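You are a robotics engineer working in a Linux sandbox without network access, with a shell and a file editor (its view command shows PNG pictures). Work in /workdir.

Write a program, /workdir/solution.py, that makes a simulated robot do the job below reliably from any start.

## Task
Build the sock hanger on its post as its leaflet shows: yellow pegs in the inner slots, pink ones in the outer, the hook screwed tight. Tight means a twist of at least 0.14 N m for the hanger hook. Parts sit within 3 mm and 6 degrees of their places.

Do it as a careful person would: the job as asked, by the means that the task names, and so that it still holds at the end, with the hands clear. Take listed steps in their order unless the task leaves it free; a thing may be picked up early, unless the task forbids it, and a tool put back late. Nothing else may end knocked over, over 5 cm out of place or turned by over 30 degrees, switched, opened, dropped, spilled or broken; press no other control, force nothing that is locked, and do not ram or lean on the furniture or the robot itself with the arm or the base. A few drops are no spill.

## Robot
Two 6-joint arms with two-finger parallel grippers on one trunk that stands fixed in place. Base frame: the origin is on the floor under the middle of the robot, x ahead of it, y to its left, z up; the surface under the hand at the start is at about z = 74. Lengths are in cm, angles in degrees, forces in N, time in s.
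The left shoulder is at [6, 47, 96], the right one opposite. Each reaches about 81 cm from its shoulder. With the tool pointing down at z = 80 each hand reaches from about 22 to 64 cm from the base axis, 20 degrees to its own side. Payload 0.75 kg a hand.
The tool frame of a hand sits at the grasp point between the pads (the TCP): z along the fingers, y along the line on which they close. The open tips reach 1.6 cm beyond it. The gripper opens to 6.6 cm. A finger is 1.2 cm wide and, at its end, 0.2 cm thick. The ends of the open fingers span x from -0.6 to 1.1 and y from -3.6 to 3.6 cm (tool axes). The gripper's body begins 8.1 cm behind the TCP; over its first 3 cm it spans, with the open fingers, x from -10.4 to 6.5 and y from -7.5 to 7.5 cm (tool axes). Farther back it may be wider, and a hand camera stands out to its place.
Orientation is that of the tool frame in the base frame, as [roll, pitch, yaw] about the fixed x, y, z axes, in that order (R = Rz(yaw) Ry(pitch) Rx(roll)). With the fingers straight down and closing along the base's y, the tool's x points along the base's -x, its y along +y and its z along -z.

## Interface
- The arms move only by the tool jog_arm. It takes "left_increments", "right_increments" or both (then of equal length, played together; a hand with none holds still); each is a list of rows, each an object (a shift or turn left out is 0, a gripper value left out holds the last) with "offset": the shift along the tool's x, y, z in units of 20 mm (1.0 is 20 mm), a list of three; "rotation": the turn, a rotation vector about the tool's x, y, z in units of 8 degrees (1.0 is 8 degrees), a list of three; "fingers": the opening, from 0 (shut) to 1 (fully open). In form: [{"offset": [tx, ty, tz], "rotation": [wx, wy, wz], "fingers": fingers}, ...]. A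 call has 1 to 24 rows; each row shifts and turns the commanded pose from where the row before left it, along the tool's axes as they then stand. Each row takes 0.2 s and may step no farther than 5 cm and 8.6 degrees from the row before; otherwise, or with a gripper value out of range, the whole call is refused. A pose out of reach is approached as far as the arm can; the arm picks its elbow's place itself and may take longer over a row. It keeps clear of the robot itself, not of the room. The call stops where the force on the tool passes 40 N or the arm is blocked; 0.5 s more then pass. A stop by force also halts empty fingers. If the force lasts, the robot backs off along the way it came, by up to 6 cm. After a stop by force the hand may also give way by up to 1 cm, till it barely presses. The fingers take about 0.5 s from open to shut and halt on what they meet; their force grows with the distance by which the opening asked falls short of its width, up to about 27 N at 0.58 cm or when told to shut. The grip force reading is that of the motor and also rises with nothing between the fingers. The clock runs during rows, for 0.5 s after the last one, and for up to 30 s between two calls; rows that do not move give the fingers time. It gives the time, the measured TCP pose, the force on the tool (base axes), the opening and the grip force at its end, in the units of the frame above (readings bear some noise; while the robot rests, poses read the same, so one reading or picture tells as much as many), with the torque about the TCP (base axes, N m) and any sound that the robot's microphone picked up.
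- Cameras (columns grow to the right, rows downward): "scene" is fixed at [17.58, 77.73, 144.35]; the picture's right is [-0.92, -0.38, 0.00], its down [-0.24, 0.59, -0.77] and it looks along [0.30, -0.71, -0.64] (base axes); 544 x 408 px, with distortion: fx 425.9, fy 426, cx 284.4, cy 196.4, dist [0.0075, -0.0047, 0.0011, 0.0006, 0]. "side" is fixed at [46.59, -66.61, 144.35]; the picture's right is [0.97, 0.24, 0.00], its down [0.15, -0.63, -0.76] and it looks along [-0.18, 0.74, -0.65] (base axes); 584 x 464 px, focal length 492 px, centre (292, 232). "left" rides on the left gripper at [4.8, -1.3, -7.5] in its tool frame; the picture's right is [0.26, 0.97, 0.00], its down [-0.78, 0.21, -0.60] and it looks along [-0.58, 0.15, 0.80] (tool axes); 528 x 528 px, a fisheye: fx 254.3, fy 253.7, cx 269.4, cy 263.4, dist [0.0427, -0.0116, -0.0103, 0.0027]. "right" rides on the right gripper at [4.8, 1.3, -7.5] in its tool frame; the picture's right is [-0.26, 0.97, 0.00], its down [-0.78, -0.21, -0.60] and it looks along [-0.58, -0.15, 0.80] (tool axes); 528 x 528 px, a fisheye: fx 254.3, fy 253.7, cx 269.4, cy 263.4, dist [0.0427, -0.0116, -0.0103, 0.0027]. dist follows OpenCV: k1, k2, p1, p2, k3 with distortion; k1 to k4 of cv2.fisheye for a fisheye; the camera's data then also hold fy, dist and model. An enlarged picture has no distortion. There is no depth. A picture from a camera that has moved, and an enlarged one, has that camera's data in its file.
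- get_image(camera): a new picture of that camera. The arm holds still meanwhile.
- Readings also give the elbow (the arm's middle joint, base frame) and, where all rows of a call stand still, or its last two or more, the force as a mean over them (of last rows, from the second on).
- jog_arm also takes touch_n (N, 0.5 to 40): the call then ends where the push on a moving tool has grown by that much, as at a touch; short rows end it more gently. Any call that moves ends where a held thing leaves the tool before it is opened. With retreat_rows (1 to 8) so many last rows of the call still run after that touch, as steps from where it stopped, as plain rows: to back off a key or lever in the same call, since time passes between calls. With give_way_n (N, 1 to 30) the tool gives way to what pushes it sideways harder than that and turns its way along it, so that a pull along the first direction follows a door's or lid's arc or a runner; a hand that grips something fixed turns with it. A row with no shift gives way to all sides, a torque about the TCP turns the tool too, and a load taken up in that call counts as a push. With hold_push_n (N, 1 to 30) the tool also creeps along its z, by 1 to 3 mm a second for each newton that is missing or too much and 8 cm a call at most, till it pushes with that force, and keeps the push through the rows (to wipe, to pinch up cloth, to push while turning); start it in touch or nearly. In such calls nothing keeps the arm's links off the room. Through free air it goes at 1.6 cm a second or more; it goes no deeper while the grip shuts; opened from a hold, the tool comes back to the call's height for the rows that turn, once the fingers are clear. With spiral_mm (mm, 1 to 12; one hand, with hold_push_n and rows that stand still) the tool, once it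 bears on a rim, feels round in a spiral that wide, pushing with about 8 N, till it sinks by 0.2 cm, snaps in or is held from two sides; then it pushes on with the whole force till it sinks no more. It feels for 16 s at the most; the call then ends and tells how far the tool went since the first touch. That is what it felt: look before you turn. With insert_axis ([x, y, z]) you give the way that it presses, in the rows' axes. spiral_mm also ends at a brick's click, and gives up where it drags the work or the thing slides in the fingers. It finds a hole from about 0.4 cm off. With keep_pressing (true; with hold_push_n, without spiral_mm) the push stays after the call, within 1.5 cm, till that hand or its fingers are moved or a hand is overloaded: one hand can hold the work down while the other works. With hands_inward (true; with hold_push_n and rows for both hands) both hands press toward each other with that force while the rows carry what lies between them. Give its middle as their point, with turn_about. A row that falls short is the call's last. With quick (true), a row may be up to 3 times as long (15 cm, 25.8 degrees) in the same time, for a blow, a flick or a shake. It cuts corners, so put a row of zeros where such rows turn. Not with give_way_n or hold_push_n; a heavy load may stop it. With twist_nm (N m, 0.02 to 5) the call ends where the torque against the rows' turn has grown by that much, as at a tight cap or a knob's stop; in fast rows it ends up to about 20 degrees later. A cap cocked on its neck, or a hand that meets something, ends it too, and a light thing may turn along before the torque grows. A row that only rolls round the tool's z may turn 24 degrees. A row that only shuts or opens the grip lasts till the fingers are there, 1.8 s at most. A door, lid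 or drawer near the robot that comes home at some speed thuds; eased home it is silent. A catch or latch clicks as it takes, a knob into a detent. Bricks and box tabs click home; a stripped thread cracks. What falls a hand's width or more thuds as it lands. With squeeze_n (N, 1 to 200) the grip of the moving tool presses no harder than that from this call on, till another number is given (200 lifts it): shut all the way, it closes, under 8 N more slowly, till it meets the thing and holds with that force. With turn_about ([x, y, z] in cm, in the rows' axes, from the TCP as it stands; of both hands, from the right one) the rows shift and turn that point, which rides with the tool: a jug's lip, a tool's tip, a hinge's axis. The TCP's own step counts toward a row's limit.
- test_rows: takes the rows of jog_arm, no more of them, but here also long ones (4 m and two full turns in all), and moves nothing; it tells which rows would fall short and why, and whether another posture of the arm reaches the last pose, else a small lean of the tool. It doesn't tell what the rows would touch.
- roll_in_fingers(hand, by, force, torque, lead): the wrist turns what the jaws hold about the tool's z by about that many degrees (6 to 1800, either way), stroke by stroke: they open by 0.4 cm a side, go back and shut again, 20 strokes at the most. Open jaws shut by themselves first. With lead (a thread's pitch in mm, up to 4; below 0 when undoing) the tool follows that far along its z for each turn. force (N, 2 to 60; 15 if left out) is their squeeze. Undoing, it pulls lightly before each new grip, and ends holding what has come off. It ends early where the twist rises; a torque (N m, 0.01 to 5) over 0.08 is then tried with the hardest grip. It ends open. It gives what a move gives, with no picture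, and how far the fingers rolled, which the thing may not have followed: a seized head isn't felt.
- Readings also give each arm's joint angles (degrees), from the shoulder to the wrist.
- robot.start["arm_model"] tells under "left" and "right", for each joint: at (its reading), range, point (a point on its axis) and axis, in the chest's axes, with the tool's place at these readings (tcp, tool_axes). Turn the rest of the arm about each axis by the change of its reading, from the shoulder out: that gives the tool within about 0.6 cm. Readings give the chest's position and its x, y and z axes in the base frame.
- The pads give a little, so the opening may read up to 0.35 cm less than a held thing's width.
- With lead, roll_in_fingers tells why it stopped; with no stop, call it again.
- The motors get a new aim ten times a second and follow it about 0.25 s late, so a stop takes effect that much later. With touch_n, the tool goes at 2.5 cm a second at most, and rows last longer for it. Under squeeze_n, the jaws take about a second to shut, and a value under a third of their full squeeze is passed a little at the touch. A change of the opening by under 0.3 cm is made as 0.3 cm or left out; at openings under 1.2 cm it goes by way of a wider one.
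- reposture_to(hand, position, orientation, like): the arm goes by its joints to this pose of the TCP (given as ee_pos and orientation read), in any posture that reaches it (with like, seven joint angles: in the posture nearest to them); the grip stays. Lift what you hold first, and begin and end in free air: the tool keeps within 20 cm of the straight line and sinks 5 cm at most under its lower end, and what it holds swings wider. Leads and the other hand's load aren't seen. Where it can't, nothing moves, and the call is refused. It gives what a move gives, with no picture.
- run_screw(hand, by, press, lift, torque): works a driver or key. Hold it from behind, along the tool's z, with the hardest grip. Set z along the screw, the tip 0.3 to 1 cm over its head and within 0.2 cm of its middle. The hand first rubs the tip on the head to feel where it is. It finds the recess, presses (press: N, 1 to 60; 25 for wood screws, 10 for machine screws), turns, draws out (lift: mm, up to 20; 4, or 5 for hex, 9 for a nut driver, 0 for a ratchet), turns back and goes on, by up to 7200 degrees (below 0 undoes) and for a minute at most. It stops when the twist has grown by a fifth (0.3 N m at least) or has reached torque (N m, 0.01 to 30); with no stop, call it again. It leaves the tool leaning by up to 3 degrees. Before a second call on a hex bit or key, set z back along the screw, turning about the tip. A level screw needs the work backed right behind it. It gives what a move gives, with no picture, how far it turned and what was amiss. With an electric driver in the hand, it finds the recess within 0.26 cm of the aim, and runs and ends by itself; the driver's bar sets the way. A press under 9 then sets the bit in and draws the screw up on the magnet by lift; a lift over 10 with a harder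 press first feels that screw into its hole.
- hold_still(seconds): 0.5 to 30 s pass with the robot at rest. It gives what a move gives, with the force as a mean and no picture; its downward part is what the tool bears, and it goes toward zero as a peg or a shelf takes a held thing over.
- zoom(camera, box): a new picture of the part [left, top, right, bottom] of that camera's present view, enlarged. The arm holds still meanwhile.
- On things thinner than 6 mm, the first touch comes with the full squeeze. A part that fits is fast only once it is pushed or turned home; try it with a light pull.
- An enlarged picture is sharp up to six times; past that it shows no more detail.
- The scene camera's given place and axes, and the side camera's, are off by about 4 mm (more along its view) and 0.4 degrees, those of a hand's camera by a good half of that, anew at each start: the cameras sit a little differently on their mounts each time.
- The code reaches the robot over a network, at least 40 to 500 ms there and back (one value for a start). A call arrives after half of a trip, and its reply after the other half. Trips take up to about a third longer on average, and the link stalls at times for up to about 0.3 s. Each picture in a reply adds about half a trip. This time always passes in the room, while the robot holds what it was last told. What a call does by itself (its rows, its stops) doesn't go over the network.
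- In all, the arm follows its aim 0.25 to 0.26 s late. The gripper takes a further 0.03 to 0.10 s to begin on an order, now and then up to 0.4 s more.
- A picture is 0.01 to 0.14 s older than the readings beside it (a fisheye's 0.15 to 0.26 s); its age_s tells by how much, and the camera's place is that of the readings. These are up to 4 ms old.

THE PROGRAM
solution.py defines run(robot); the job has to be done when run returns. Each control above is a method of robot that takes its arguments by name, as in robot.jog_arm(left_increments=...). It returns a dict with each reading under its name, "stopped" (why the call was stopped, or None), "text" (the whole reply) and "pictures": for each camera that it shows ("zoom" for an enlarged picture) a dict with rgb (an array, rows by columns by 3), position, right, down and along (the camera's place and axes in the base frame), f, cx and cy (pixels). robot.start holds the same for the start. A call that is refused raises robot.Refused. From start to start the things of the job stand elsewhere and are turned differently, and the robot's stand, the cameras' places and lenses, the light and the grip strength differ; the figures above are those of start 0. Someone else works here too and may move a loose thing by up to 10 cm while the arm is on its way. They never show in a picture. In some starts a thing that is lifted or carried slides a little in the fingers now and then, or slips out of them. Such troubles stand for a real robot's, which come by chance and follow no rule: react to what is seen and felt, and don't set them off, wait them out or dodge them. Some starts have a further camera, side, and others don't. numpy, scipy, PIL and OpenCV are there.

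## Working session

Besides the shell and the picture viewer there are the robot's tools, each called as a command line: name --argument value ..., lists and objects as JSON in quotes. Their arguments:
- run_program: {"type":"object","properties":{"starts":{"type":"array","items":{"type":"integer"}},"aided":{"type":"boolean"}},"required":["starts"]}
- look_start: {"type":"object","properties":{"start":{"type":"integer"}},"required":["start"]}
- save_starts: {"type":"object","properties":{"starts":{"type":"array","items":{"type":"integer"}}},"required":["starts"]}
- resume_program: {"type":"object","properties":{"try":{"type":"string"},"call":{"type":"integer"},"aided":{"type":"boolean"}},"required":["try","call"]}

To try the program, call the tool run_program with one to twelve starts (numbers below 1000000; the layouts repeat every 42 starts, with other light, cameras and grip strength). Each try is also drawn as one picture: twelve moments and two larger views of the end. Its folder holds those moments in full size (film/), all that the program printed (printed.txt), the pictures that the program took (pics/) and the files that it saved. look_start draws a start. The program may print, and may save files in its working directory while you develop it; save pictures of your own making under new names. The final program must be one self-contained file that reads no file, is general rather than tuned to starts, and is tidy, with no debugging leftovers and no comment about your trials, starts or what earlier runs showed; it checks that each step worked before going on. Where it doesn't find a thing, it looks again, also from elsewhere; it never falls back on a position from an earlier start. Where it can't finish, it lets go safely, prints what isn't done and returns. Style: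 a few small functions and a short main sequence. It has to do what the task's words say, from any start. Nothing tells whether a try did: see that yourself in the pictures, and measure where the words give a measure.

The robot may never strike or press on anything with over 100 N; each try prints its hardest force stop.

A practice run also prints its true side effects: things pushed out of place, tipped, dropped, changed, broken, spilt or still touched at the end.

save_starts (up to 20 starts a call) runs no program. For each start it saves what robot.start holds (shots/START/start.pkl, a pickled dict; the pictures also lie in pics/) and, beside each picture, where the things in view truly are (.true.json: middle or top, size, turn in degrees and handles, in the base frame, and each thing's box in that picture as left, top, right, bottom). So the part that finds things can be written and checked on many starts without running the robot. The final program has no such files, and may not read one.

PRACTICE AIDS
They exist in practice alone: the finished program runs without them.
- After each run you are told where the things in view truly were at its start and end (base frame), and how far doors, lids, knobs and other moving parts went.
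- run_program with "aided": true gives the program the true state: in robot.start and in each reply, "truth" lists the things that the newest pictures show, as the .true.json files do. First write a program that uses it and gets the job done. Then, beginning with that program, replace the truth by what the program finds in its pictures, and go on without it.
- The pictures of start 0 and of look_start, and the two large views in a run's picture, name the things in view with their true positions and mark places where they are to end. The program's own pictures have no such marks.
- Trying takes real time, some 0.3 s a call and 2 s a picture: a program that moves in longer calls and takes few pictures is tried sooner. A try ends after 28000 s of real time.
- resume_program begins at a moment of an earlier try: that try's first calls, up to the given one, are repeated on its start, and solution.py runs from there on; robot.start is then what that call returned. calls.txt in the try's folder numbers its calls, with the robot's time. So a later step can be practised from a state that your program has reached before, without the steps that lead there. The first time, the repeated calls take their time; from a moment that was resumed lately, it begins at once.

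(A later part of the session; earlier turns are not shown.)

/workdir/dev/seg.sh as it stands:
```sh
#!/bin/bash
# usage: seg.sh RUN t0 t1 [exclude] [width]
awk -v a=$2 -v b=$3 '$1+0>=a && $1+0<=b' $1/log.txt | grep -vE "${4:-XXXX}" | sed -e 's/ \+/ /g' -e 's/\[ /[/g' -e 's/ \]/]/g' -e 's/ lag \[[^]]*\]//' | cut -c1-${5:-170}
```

run_program --starts '[99,106,28,29,30,31,32,33,34,36]' --aided true

```text
start 99: the program ran to its end; ended at 698 s after 395 calls; force stops 0; side effects: none; picture: runs/041_start99/film.png
truly, at the start (base frame, cm): hanger arm middle [36.7, 15.9, 75.5], turned -178.0 degrees; hanger arm middle [44.8, 7.5, 75.5], turned -10.0 degrees; hanger arm middle [52.7, 18.7, 76.0], turned 86.0 degrees; hanger arm middle [32.0, -5.6, 75.5], turned -118.0 degrees; yellow peg middle [47.7, -25.0, 79.0], turned -90.0 degrees; yellow peg middle [47.7, -35.0, 79.0], turned -90.0 degrees; yellow peg middle [39.7, -40.0, 79.0], turned -90.0 degrees; yellow peg middle [39.7, -30.0, 79.0], turned -90.0 degrees; pink peg middle [47.7, -30.0, 79.0], turned -90.0 degrees; pink peg middle [47.7, -40.0, 79.0], turned -90.0 degrees; pink peg middle [39.7, -25.0, 79.0], turned -90.0 degrees; pink peg middle [39.7, -35.0, 79.0], turned -90.0 degrees; hanger hook middle [32.8, -26.8, 77.5], turned 37.0 degrees; hanger hub middle [40.2, -4.0, 83.4], turned -45.0 degrees; sock hanger board middle [40.7, -4.0, 77.8], turned -90.0 degrees
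truly, at the end (base frame, cm): hanger arm middle [34.4, 1.8, 83.8], turned 135.0 degrees; hanger arm middle [46.0, 1.8, 83.8], turned 45.0 degrees; hanger arm middle [34.5, -9.8, 83.8], turned -135.0 degrees; hanger arm middle [46.0, -9.8, 83.8], turned -45.0 degrees; yellow peg middle [47.7, -25.0, 79.0], turned -90.0 degrees; yellow peg middle [47.7, -35.0, 79.0], turned -90.0 degrees; yellow peg middle [39.7, -40.0, 79.0], turned -90.0 degrees; yellow peg middle [39.7, -30.0, 79.0], turned -90.0 degrees; pink peg middle [47.7, -30.0, 79.0], turned -90.0 degrees; pink peg middle [47.7, -40.0, 79.0], turned -90.0 degrees; pink peg middle [39.7, -25.0, 79.0], turned -90.0 degrees; pink peg middle [39.7, -35.0, 79.0], turned -90.0 degrees; hanger hook middle [40.2, -4.0, 91.0], turned -13.0 degrees
Stopped because the hook isn't to be seen on the hub. Not done: hook, yellow peg, yellow peg, yellow peg, yellow peg, pink peg, pink peg, pink peg, pink peg
4100 cpu 147 real 984

start 106: the program ran to its end; ended at 1405 s after 931 calls; force stops 0; side effects: none; picture: runs/041_start106/film.png
truly, at the start (base frame, cm): hanger arm middle [62.7, 49.8, 75.1], turned 120.0 degrees; hanger arm middle [59.4, 25.9, 75.5], turned -88.0 degrees; hanger arm middle [35.0, 26.3, 76.0], turned -120.0 degrees; hanger arm middle [69.3, 36.9, 75.1], turned -21.0 degrees; yellow peg middle [57.7, -10.0, 79.0], turned -90.0 degrees; yellow peg middle [57.7, -20.0, 79.0], turned -90.0 degrees; yellow peg middle [49.7, -25.0, 79.0], turned -90.0 degrees; yellow peg middle [49.7, -15.0, 79.0], turned -90.0 degrees; pink peg middle [57.7, -15.0, 79.0], turned -90.0 degrees; pink peg middle [57.7, -25.0, 79.0], turned -90.0 degrees; pink peg middle [49.7,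 -10.0, 79.0], turned -90.0 degrees; pink peg middle [49.7, -20.0, 79.0], turned -90.0 degrees; hanger hook middle [35.3, -12.3, 76.1], turned -45.0 degrees; hanger hub middle [50.2, 11.0, 83.4], turned -45.0 degrees; sock hanger board middle [50.7, 11.0, 77.8], turned -90.0 degrees
truly, at the end (base frame, cm): hanger arm middle [44.2, 16.6, 84.0], turned 135.0 degrees; hanger arm middle [55.9, 5.1, 84.0], turned -44.0 degrees; hanger arm middle [44.4, 5.0, 84.0], turned -134.0 degrees; hanger arm middle [55.9, 16.6, 84.0], turned 45.0 degrees; yellow peg middle [55.7, 16.3, 83.2], turned 45.0 degrees; yellow peg middle [44.5, 16.3, 83.2], turned -44.0 degrees; yellow peg middle [55.5, 5.4, 83.2], turned -44.0 degrees; yellow peg middle [44.6, 5.3, 83.2], turned -134.0 degrees; pink peg middle [59.5, 20.1, 83.2], turned 45.0 degrees; pink peg middle [40.8, 1.4, 83.2], turned -134.0 degrees; pink peg middle [40.7, 20.1, 83.2], turned -46.0 degrees; pink peg middle [59.5, 1.6, 83.2], turned -44.0 degrees; hanger hook middle [50.1, 10.9, 90.6], turned 33.0 degrees; hanger hub middle [50.1, 10.9, 83.4], turned -45.0 degrees
4144 cpu 272 real 2243

start 28: the program ran to its end; ended at 1225 s after 814 calls; force stops 0; side effects: none; picture: runs/041_start28/film.png
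truly, at the start (base frame, cm): hanger arm middle [39.5, 13.0, 75.5], turned 166.0 degrees; hanger arm middle [50.7, 25.6, 76.8], turned 94.0 degrees; hanger arm middle [34.1, -9.2, 75.5], turned -75.0 degrees; hanger arm middle [32.2, 36.1, 76.0], turned 37.0 degrees; yellow peg middle [47.7, -25.0, 79.0], turned -90.0 degrees; yellow peg middle [47.7, -35.0, 79.0], turned -90.0 degrees; yellow peg middle [39.7, -40.0, 79.0], turned -90.0 degrees; yellow peg middle [39.7, -30.0, 79.0], turned -90.0 degrees; pink peg middle [47.7, -30.0, 79.0], turned -90.0 degrees; pink peg middle [47.7, -40.0, 79.0], turned -90.0 degrees; pink peg middle [39.7, -25.0, 79.0], turned -90.0 degrees; pink peg middle [39.7, -35.0, 79.0], turned -90.0 degrees; hanger hook middle [29.4, -32.1, 77.5], turned -92.0 degrees; hanger hub middle [40.2, -4.0, 83.4], turned -45.0 degrees; sock hanger board middle [40.7, -4.0, 77.8], turned -90.0 degrees; sock hanger leaflet middle [68.8, -2.7, 87.3], turned -89.0 degrees
truly, at the end (base frame, cm): hanger arm middle [34.0, 1.3, 84.0], turned 135.0 degrees; hanger arm middle [45.6, 1.2, 84.0], turned 45.0 degrees; hanger arm middle [45.5, -10.3, 84.0], turned -45.0 degrees; hanger arm middle [34.0, -10.2, 84.0], turned -135.0 degrees; yellow peg middle [45.3, 0.9, 83.2], turned -135.0 degrees; yellow peg middle [34.3, -9.9, 83.2], turned -135.0 degrees; yellow peg middle [34.2, 1.0, 83.2], turned -44.0 degrees; yellow peg middle [45.2, -10.0, 83.2], turned -47.0 degrees; pink peg middle [49.2, 4.7, 83.2], turned -135.0 degrees; pink peg middle [49.1, -13.9, 83.2], turned -43.0 degrees; pink peg middle [30.5, 4.9, 83.2], turned -45.0 degrees; pink peg middle [30.5, -13.8, 83.2], turned 45.0 degrees; hanger hook middle [39.8, -4.5, 90.6],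 turned -64.0 degrees; hanger hub middle [39.8, -4.5, 83.4], turned -45.0 degrees
4144 cpu 260 real 2009

start 29: the program ran to its end; ended at 1442 s after 850 calls; force stops 0; side effects: none; picture: runs/041_start29/film.png
truly, at the start (base frame, cm): hanger arm middle [56.0, 11.4, 75.5], turned -95.0 degrees; hanger arm middle [58.1, 40.5, 76.4], turned -7.0 degrees; hanger arm middle [42.4, 43.7, 76.8], turned 108.0 degrees; hanger arm middle [31.6, 46.0, 75.2], turned -139.0 degrees; yellow peg middle [52.7, -10.0, 79.0], turned -90.0 degrees; yellow peg middle [52.7, -20.0, 79.0], turned -90.0 degrees; yellow peg middle [44.7, -25.0, 79.0], turned -90.0 degrees; yellow peg middle [44.7, -15.0, 79.0], turned -90.0 degrees; pink peg middle [52.7, -15.0, 79.0], turned -90.0 degrees; pink peg middle [52.7, -25.0, 79.0], turned -90.0 degrees; pink peg middle [44.7, -10.0, 79.0], turned -90.0 degrees; pink peg middle [44.7, -20.0, 79.0], turned -90.0 degrees; hanger hook middle [33.5, -17.0, 77.5], turned -64.0 degrees; hanger hub middle [45.2, 11.0, 83.4], turned -45.0 degrees; sock hanger board middle [45.7, 11.0, 77.8], turned -90.0 degrees
truly, at the end (base frame, cm): hanger arm middle [51.0, 5.4, 84.0], turned -45.0 degrees; hanger arm middle [39.4, 5.4, 84.0], turned -135.0 degrees; hanger arm middle [51.0, 16.9, 84.0], turned 45.0 degrees; hanger arm middle [39.4, 16.9, 84.0], turned 135.0 degrees; yellow peg middle [50.8, 16.6, 83.2], turned 45.0 degrees; yellow peg middle [50.7, 5.6, 83.2], turned -45.0 degrees; yellow peg middle [39.7, 16.6, 83.2], turned -45.0 degrees; yellow peg middle [39.6, 5.5, 83.2], turned -135.0 degrees; pink peg middle [35.9, 20.5, 83.2], turned -45.0 degrees; pink peg middle [54.6, 20.5, 83.2], turned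 46.0 degrees; pink peg middle [54.5, 1.8, 83.2], turned -45.0 degrees; pink peg middle [35.9, 1.8, 83.2], turned 45.0 degrees; hanger hook middle [45.2, 11.1, 90.6], turned 162.0 degrees; hanger hub middle [45.2, 11.1, 83.4], turned -45.0 degrees
4144 cpu 265 real 2243

start 30: the program ran to its end; ended at 1741 s after 956 calls; force stops 0; side effects: none; picture: runs/041_start30/film.png
truly, at the start (base frame, cm): hanger arm middle [57.5, 13.4, 75.5], turned -42.0 degrees; hanger arm middle [54.2, 38.1, 75.6], turned 103.0 degrees; hanger arm middle [35.1, 24.4, 76.0], turned 134.0 degrees; hanger arm middle [39.8, 4.8, 75.5], turned -45.0 degrees; yellow peg middle [57.7, -20.0, 79.0], turned -90.0 degrees; yellow peg middle [57.7, -30.0, 79.0], turned -90.0 degrees; yellow peg middle [49.7, -35.0, 79.0], turned -90.0 degrees; yellow peg middle [49.7, -25.0, 79.0], turned -90.0 degrees; pink peg middle [57.7, -25.0, 79.0], turned -90.0 degrees; pink peg middle [57.7, -35.0, 79.0], turned -90.0 degrees; pink peg middle [49.7, -20.0, 79.0], turned -90.0 degrees; pink peg middle [49.7, -30.0, 79.0], turned -90.0 degrees; hanger hook middle [37.2, -17.8, 76.0], turned 104.0 degrees; hanger hub middle [50.2, 1.0, 83.4], turned -45.0 degrees; sock hanger board middle [50.7, 1.0, 77.8], turned -90.0 degrees
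truly, at the end (base frame, cm): hanger arm middle [44.4, 6.8, 84.0], turned 135.0 degrees; hanger arm middle [44.1, -4.6, 84.0], turned -137.0 degrees; hanger arm middle [56.1, 6.6, 84.0], turned 43.0 degrees; hanger arm middle [55.7, -4.9, 84.0], turned -47.0 degrees; yellow peg middle [55.8, 6.3, 83.2], turned 43.0 degrees; yellow peg middle [55.4, -4.7, 83.2], turned -47.0 degrees; yellow peg middle [44.4, -4.4, 83.2], turned -139.0 degrees; yellow peg middle [44.6, 6.5, 83.2], turned -45.0 degrees; pink peg middle [41.4, -17.5, 75.5], turned 180.0 degrees; pink peg middle [40.5, -8.0, 83.2], turned 43.0 degrees; pink peg middle [40.8, 10.5, 83.2], turned -45.0 degrees; pink peg middle [59.2, -8.7, 83.2], turned -47.0 degrees; hanger hook middle [50.1, 1.0, 90.6], turned -43.0 degrees
Stopped because the pink peg isn't where it was. Not done: pink peg
4143 cpu 279 real 2518

start 31: the program ran to its end; ended at 1533 s after 831 calls; force stops 0; side effects: none; picture: runs/041_start31/film.png
truly, at the start (base frame, cm): hanger arm middle [49.9, 3.2, 75.5], turned -8.0 degrees; hanger arm middle [45.9, 34.6, 75.0], turned -100.0 degrees; hanger arm middle [32.4, 35.1, 75.5], turned 77.0 degrees; hanger arm middle [34.2, 12.5, 75.5], turned -88.0 degrees; yellow peg middle [52.7, -25.0, 79.0], turned -90.0 degrees; yellow peg middle [52.7, -35.0, 79.0], turned -90.0 degrees; yellow peg middle [44.7, -40.0, 79.0], turned -90.0 degrees; yellow peg middle [44.7, -30.0, 79.0], turned -90.0 degrees; pink peg middle [52.7, -30.0, 79.0], turned -90.0 degrees; pink peg middle [52.7, -40.0, 79.0], turned -90.0 degrees; pink peg middle [44.7, -25.0, 79.0], turned -90.0 degrees; pink peg middle [44.7, -35.0, 79.0], turned -90.0 degrees; hanger hook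 middle [32.1, -26.7, 77.2], turned -166.0 degrees; hanger hub middle [45.2, -4.0, 83.4], turned -45.0 degrees; sock hanger board middle [45.7, -4.0, 77.8], turned -90.0 degrees
truly, at the end (base frame, cm): hanger arm middle [50.9, -9.8, 84.0], turned -44.0 degrees; hanger arm middle [50.8, 1.8, 84.0], turned 45.0 degrees; hanger arm middle [39.3, -9.9, 84.0], turned -135.0 degrees; hanger arm middle [39.3, 1.7, 84.0], turned 136.0 degrees; yellow peg middle [50.6, -9.5, 83.2], turned -44.0 degrees; yellow peg middle [39.6, -9.6, 83.2], turned 45.0 degrees; yellow peg middle [39.6, 1.5, 83.2], turned -44.0 degrees; yellow peg middle [50.5, 1.4, 83.2], turned 45.0 degrees; pink peg middle [35.9, -13.4, 83.2], turned -134.0 degrees; pink peg middle [35.6, 5.2, 83.2], turned -44.0 degrees; pink peg middle [54.5, -13.4, 83.2], turned -44.0 degrees; pink peg middle [54.4, 5.3, 83.2], turned 45.0 degrees; hanger hook middle [45.1, -4.0, 90.6], turned 121.0 degrees
4144 cpu 265 real 2318

start 32: the program ran to its end; ended at 1258 s after 832 calls; force stops 0; side effects: none; picture: runs/041_start32/film.png
truly, at the start (base frame, cm): hanger arm middle [55.1, 31.4, 76.6], turned 108.0 degrees; hanger arm middle [37.4, 47.0, 76.0], turned -76.0 degrees; hanger arm middle [58.9, 45.5, 75.0], turned 150.0 degrees; hanger arm middle [36.9, 29.3, 75.5], turned 16.0 degrees; yellow peg middle [52.7, -10.0, 79.0], turned -90.0 degrees; yellow peg middle [52.7, -20.0, 79.0], turned -90.0 degrees; yellow peg middle [44.7, -25.0, 79.0], turned -90.0 degrees; yellow peg middle [44.7, -15.0, 79.0], turned -90.0 degrees; pink peg middle [52.7, -15.0, 79.0], turned -90.0 degrees; pink peg middle [52.7, -25.0, 79.0], turned -90.0 degrees; pink peg middle [44.7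, -10.0, 79.0], turned -90.0 degrees; pink peg middle [44.7, -20.0, 79.0], turned -90.0 degrees; hanger hook middle [33.9, -14.9, 77.5], turned 14.0 degrees; hanger hub middle [45.2, 11.0, 83.4], turned -45.0 degrees; sock hanger board middle [45.7, 11.0, 77.8], turned -90.0 degrees
truly, at the end (base frame, cm): hanger arm middle [39.1, 16.6, 84.0], turned 135.0 degrees; hanger arm middle [39.1, 5.1, 84.0], turned -135.0 degrees; hanger arm middle [50.7, 5.2, 84.0], turned -45.0 degrees; hanger arm middle [50.6, 16.7, 84.0], turned 45.0 degrees; yellow peg middle [50.4, 16.4, 83.2], turned 45.0 degrees; yellow peg middle [39.4, 16.4, 83.2], turned -45.0 degrees; yellow peg middle [50.4, 5.4, 83.2], turned -47.0 degrees; yellow peg middle [39.4, 5.4, 83.2], turned -134.0 degrees; pink peg middle [54.2, 20.3, 83.2], turned 45.0 degrees; pink peg middle [35.5, 20.2, 83.2], turned -44.0 degrees; pink peg middle [35.6, 1.5, 83.2], turned 44.0 degrees; pink peg middle [54.2, 1.6, 83.2], turned -45.0 degrees; hanger hook middle [44.9, 10.9, 90.6], turned 161.0 degrees; hanger hub middle [44.9, 10.9, 83.4], turned -45.0 degrees
4144 cpu 257 real 2068

start 33: the program ran to its end; ended at 1591 s after 842 calls; force stops 0; side effects: none; picture: runs/041_start33/film.png
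truly, at the start (base frame, cm): hanger arm middle [65.7, 33.7, 75.5], turned 105.0 degrees; hanger arm middle [49.0, 13.8, 75.5], turned -35.0 degrees; hanger arm middle [52.1, 32.8, 76.9], turned -71.0 degrees; hanger arm middle [34.2, 24.6, 76.4], turned 96.0 degrees; yellow peg middle [57.7, -20.0, 79.0], turned -90.0 degrees; yellow peg middle [57.7, -30.0, 79.0], turned -90.0 degrees; yellow peg middle [49.7, -35.0, 79.0], turned -90.0 degrees; yellow peg middle [49.7, -25.0, 79.0], turned -90.0 degrees; pink peg middle [57.7, -25.0, 79.0], turned -90.0 degrees; pink peg middle [57.7, -35.0, 79.0], turned -90.0 degrees; pink peg middle [49.7, -20.0, 79.0], turned -90.0 degrees; pink peg middle [49.7, -30.0, 79.0], turned -90.0 degrees; hanger hook middle [38.8, -27.6, 77.5], turned -10.0 degrees; hanger hub middle [50.2, 1.0, 83.4], turned -45.0 degrees; sock hanger board middle [50.7, 1.0, 77.8], turned -90.0 degrees
truly, at the end (base frame, cm): hanger arm middle [44.4, -4.8, 84.0], turned -134.0 degrees; hanger arm middle [55.9, -4.8, 84.0], turned -45.0 degrees; hanger arm middle [44.3, 6.7, 84.0], turned 136.0 degrees; hanger arm middle [55.9, 6.8, 84.0], turned 46.0 degrees; yellow peg middle [44.6, 6.5, 83.2], turned -45.0 degrees; yellow peg middle [55.6, -4.5, 83.2], turned -44.0 degrees; yellow peg middle [55.6, 6.5, 83.2], turned -135.0 degrees; yellow peg middle [44.7, -4.6, 83.2], turned 46.0 degrees; pink peg middle [40.7, 10.2, 83.2], turned -42.0 degrees; pink peg middle [59.5, 10.4, 83.2], turned 46.0 degrees; pink peg middle [59.5, -8.4, 83.2], turned -45.0 degrees; pink peg middle [41.0, -8.5, 83.2], turned 46.0 degrees; hanger hook middle [50.1, 1.0, 90.6], turned -175.0 degrees
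4144 cpu 247 real 2315

start 34: the program ran to its end; ended at 1872 s after 1207 calls; force stops 0; side effects: none; picture: runs/041_start34/film.png
truly, at the start (base frame, cm): hanger arm middle [48.9, 28.8, 76.8], turned 180.0 degrees; hanger arm middle [41.3, 35.3, 75.5], turned 0.0 degrees; hanger arm middle [39.6, 18.8, 76.0], turned -65.0 degrees; hanger arm middle [31.7, 5.0, 75.5], turned -99.0 degrees; yellow peg middle [47.7, -25.0, 79.0], turned -90.0 degrees; yellow peg middle [47.7, -35.0, 79.0], turned -90.0 degrees; yellow peg middle [39.7, -40.0, 79.0], turned -90.0 degrees; yellow peg middle [39.7, -30.0, 79.0], turned -90.0 degrees; pink peg middle [47.7, -30.0, 79.0], turned -90.0 degrees; pink peg middle [47.7, -40.0, 79.0], turned -90.0 degrees; pink peg middle [39.7, -25.0, 79.0], turned -90.0 degrees; pink peg middle [39.7, -35.0, 79.0], turned -90.0 degrees; hanger hook middle [22.5, -29.5, 76.9], turned -110.0 degrees; hanger hub middle [40.2, -4.0, 83.4], turned -45.0 degrees; sock hanger board middle [40.7, -4.0, 77.8], turned -90.0 degrees; sock hanger leaflet middle [72.3, -5.5, 87.3], turned -101.0 degrees
truly, at the end (base frame, cm): hanger arm middle [34.4, 1.8, 84.0], turned 135.0 degrees; hanger arm middle [34.4, -9.8, 84.0], turned -135.0 degrees; hanger arm middle [46.0, 1.8, 84.0], turned 45.0 degrees; hanger arm middle [45.9, -9.8, 84.0], turned -46.0 degrees; yellow peg middle [45.6, 1.5, 83.2], turned -136.0 degrees; yellow peg middle [45.7, -9.5, 83.2], turned -46.0 degrees; yellow peg middle [34.7, 1.5, 83.2], turned -46.0 degrees; yellow peg middle [34.6, -9.5, 83.2], turned 45.0 degrees; pink peg middle [49.4, -13.5, 83.2], turned -46.0 degrees; pink peg middle [30.9, -13.5, 83.2], turned 45.0 degrees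; pink peg middle [30.8, 5.4, 83.2], turned -45.0 degrees; pink peg middle [30.4, -10.7, 75.5], turned -15.0 degrees; hanger hook middle [40.2, -4.0, 90.6], turned 180.0 degrees; hanger hub middle [40.2, -4.0, 83.4], turned -45.0 degrees
Stopped because no pink peg can be brought to its place. Not done: pink peg
4143 cpu 396 real 2623

start 36: the program ran to its end; ended at 1558 s after 879 calls; force stops 0; side effects: none; picture: runs/041_start36/film.png
truly, at the start (base frame, cm): hanger arm middle [60.0, 30.2, 76.2], turned 145.0 degrees; hanger arm middle [42.5, 41.4, 75.1], turned 144.0 degrees; hanger arm middle [40.9, 16.4, 75.5], turned 66.0 degrees; hanger arm middle [35.8, 30.8, 75.5], turned 3.0 degrees; yellow peg middle [52.7, -20.0, 79.0], turned -90.0 degrees; yellow peg middle [52.7, -30.0, 79.0], turned -90.0 degrees; yellow peg middle [44.7, -35.0, 79.0], turned -90.0 degrees; yellow peg middle [44.7, -25.0, 79.0], turned -90.0 degrees; pink peg middle [52.7, -25.0, 79.0], turned -90.0 degrees; pink peg middle [52.7, -35.0, 79.0], turned -90.0 degrees; pink peg middle [44.7, -20.0, 79.0], turned -90.0 degrees; pink peg middle [44.7, -30.0, 79.0], turned -90.0 degrees; hanger hook middle [39.3, -28.0, 77.5], turned -84.0 degrees; hanger hub middle [45.2, 1.0, 83.4], turned -45.0 degrees; sock hanger board middle [45.7, 1.0, 77.8], turned -90.0 degrees
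truly, at the end (base frame, cm): hanger arm middle [50.9, 6.9, 84.0], turned 46.0 degrees; hanger arm middle [39.4, -4.7, 84.0], turned -135.0 degrees; hanger arm middle [50.9, -4.8, 84.0], turned -46.0 degrees; hanger arm middle [39.4, 6.8, 84.0], turned 135.0 degrees; yellow peg middle [39.6, 6.5, 83.2], turned -45.0 degrees; yellow peg middle [39.6, -4.4, 83.2], turned 44.0 degrees; yellow peg middle [50.6, -4.6, 83.2], turned -46.0 degrees; yellow peg middle [50.6, 6.5, 83.2], turned 46.0 degrees; pink peg middle [54.4, 10.5, 83.2], turned -136.0 degrees; pink peg middle [35.7, -8.3, 83.2], turned 44.0 degrees; pink peg middle [54.4, -8.3, 83.2], turned -47.0 degrees; pink peg middle [35.8, 10.3, 83.2], turned -42.0 degrees; hanger hook middle [45.2, 1.1, 90.6], turned -20.0 degrees
4144 cpu 301 real 2383
```

```bash
cd /workdir; python dev/st.py 'runs/041*' | sed 's/\[[0-9]* screw[^]]*\]//g'; dev/seg.sh runs/041_start99 560 640 "^ *[0-9.]+ [lr] " 150 | tail -24
```

```text
041_start28  Hv A+[278 pick_up:left hand was stopped: stopped in ] A+ A>+ A>+ H+(0.4)ssssssT Y+ Y+ Y+ Y+ P+(-0.4) P+ P+ P++ t=1219
041_start29  Hv A+ A+ A>+ A+ H[548 insert:place for hook isn't to be seen]+(0.4)ssssssT Y+ Y+ Y+ Y>+ P+ P+ P+ P>+ t=1433
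041_start30  H>v A+ A>>+ A>+ A>+ H+(0.4)ssssssT Y+ Y+ Y+ Y>+ P+ P+ P+ P[1578 hand_over:left hand was stopped: it is out o][1598 hand_over:pink peg isn't where it was][1616 hand_over:pink peg isn't where it was][1634 hand_over:pink peg lies otherwise than was t][1651 hand_over:pink peg isn't where it was][1668 hand_over:pink peg isn't where it was][1693 hand_over:pink peg isn't where it was][1717 hand_over:pink peg isn't where it was]v t=1736
041_start31  Hv A+ A+ A>+[444 pick_up:arm isn't where it was] A>+ H+(0.4)ssssssT Y+ Y+ Y+ Y>++ P+[1243 pick_up:pink peg isn't where it was] P+ P+ P>+ t=1522
041_start32  Hv A+ A+ A+ A>+ H--+ssssssT Y+ Y+ Y+ Y>+ P+ P+ P+ P>+ t=1250
041_start33 F Hv A+ A>+ A+ A>+ H+(0.4)ssssssT Y+ Y+ Y+ Y>+ P+ P+ P+ P>+ t=1581
041_start34 "PEGS['pink']" H>>v A+[594 pick_up:left hand was stopped: stopped in ] A>+ A+ A>+ H+(0.4)ssssssT Y+ Y+ Y+ Y+(-0.7)[1366 pick_up:pink peg isn't where it was] P+(-0.4) P+(None)[1518 insert:pink peg didn't stay in its place] P+(None)[1610 insert:pink peg didn't stay in its place] P+[1693 pick_up:there is no room to take pink peg ][1705 pick_up:there is no room to take pink peg ][1705 choose:no pink peg can be brought to its ] P>+(-0.5)[1813 choose:no pink peg can be brought to its ] t=1864
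041_start36  Hv A+ A+ A>+ A>>>+ H+(0.4)ssssssT Y+ Y+ Y+ Y>+ P+ P+ P+ P>+ t=1548
041_start99  Hv A+ A>+ A+ A>+ H+(0.5)s[648 stroke:hook isn't to be seen on hub][656 stroke:hook isn't to be seen on hub][662 stroke:hook isn't to be seen on hub][668 stroke:hook isn't to be seen on hub][674 stroke:hook isn't to be seen on hub][679 stroke:hook isn't to be seen on hub][685 stroke:hook isn't to be seen on hub][691 stroke:hook isn't to be seen on hub] t=691
041_start106  Hv A+ A>+ A+ A+ H[525 insert:place for hook isn't to be seen][543 insert:place for hook isn't to be seen]>+(0.4)ssssssssT Y+ Y+ Y+ Y>+ P+ P+(-0.4) P+ P>+ t=1397
 599.0 LOOK 134 right call 336
 599.0 locate HUB n 15 m 0.72 s 0.24 mid [40.71 -3.56 84.62] moved [0.01 -0.05 -0.02] [-0.3 0.9 -0.2] 
 599.0 FIT past [0.05] h -0.89 rot [0.2 -0.4 0.3] F [-3.2, -3.5, -0.3] goal [40.73 -3.55 85.52] [-0.3 -0.9 -0.2]
 599.0 STEP enter True cpu 1.3
 601.9 LOOK 135 right call 338
 601.9 locate HOOK n 15 m 0.72 s 0.90 mid [40.82 -3.5 91.07] moved [-0.05 -0.04 -0.01] [-0.2 0.1 0.] 
 601.9 LOOK 136 right call 339
 601.9 locate HUB n 15 m 0.71 s 0.24 mid [40.72 -3.58 84.62] moved [0. -0.02 -0.01] [-0.2 0.9 -0.2] 
 601.9 FIT past [0.05] h -0.90 rot [0.3 -0.4 0.2] F [3.7, 7.2, -0.1] goal [40.73 -3.57 85.52] [-0.3 -0.8 -0.2]
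 601.9 STEP push True cpu 0.7
 607.8 LOOK 137 right call 343
 607.8 locate HUB n 15 m 0.71 s 0.29 mid [40.63 -3.61 84.62] moved [-0.09 -0.03 0.01] [0. -0.2 -0.2] 
 607.8 LOOK 138 right call 344
 607.8 STEP inspect 0.4728802864786894 cpu 0.6
 607.8 STEP insert None cpu 4.1
 612.1 LOOK 139 right call 347
 630.5 TEXT ["right joints allow a turn about the tool's z of: [220.0, -120.0]", 'stopped in row 17 (right hand): the torque grew by the amount asked;
 631.9 TEXT ['left_mean force: [-0.28, -0.35, 0.08]', 'right_mean force: [2.9, 6.85, 2.4]', "right joints allow a turn about the tool's z of: [220.0, 
 633.3 TEXT ['left_mean force: [0.02, 0.11, 0.04]', 'right_mean force: [2.17, 7.21, 2.48]', "right joints allow a turn about the tool's z of: [220.0, 
 634.6 TEXT ['left_mean force: [-0.29, -0.04, -0.16]', 'right_mean force: [-0.3, 3.01, -0.85]', "right joints allow a turn about the tool's z of: [210
 636.0 TEXT ['left_mean force: [0.18, 0.08, -0.01]', 'right_mean force: [-1.2, 1.32, -2.55]', "right joints allow a turn about the tool's z of: [210.0
 637.3 TEXT ['left_mean force: [-0.04, -0.11, -0.34]', 'right_mean force: [2.03, 5.3, 0.28]', "right joints allow a turn about the tool's z of: [210.0
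 638.7 TEXT ['left_mean force: [0.05, -0.18, 0.08]', 'right_mean force: [-0.99, 1.61, -2.7]', "right joints allow a turn about the tool's z of: [210.0
 640.0 TEXT ['left_mean force: [0.0, -0.25, -0.02]', 'right_mean force: [-0.64, 0.93, -2.39]', "right joints allow a turn about the tool's z of: [200.
```

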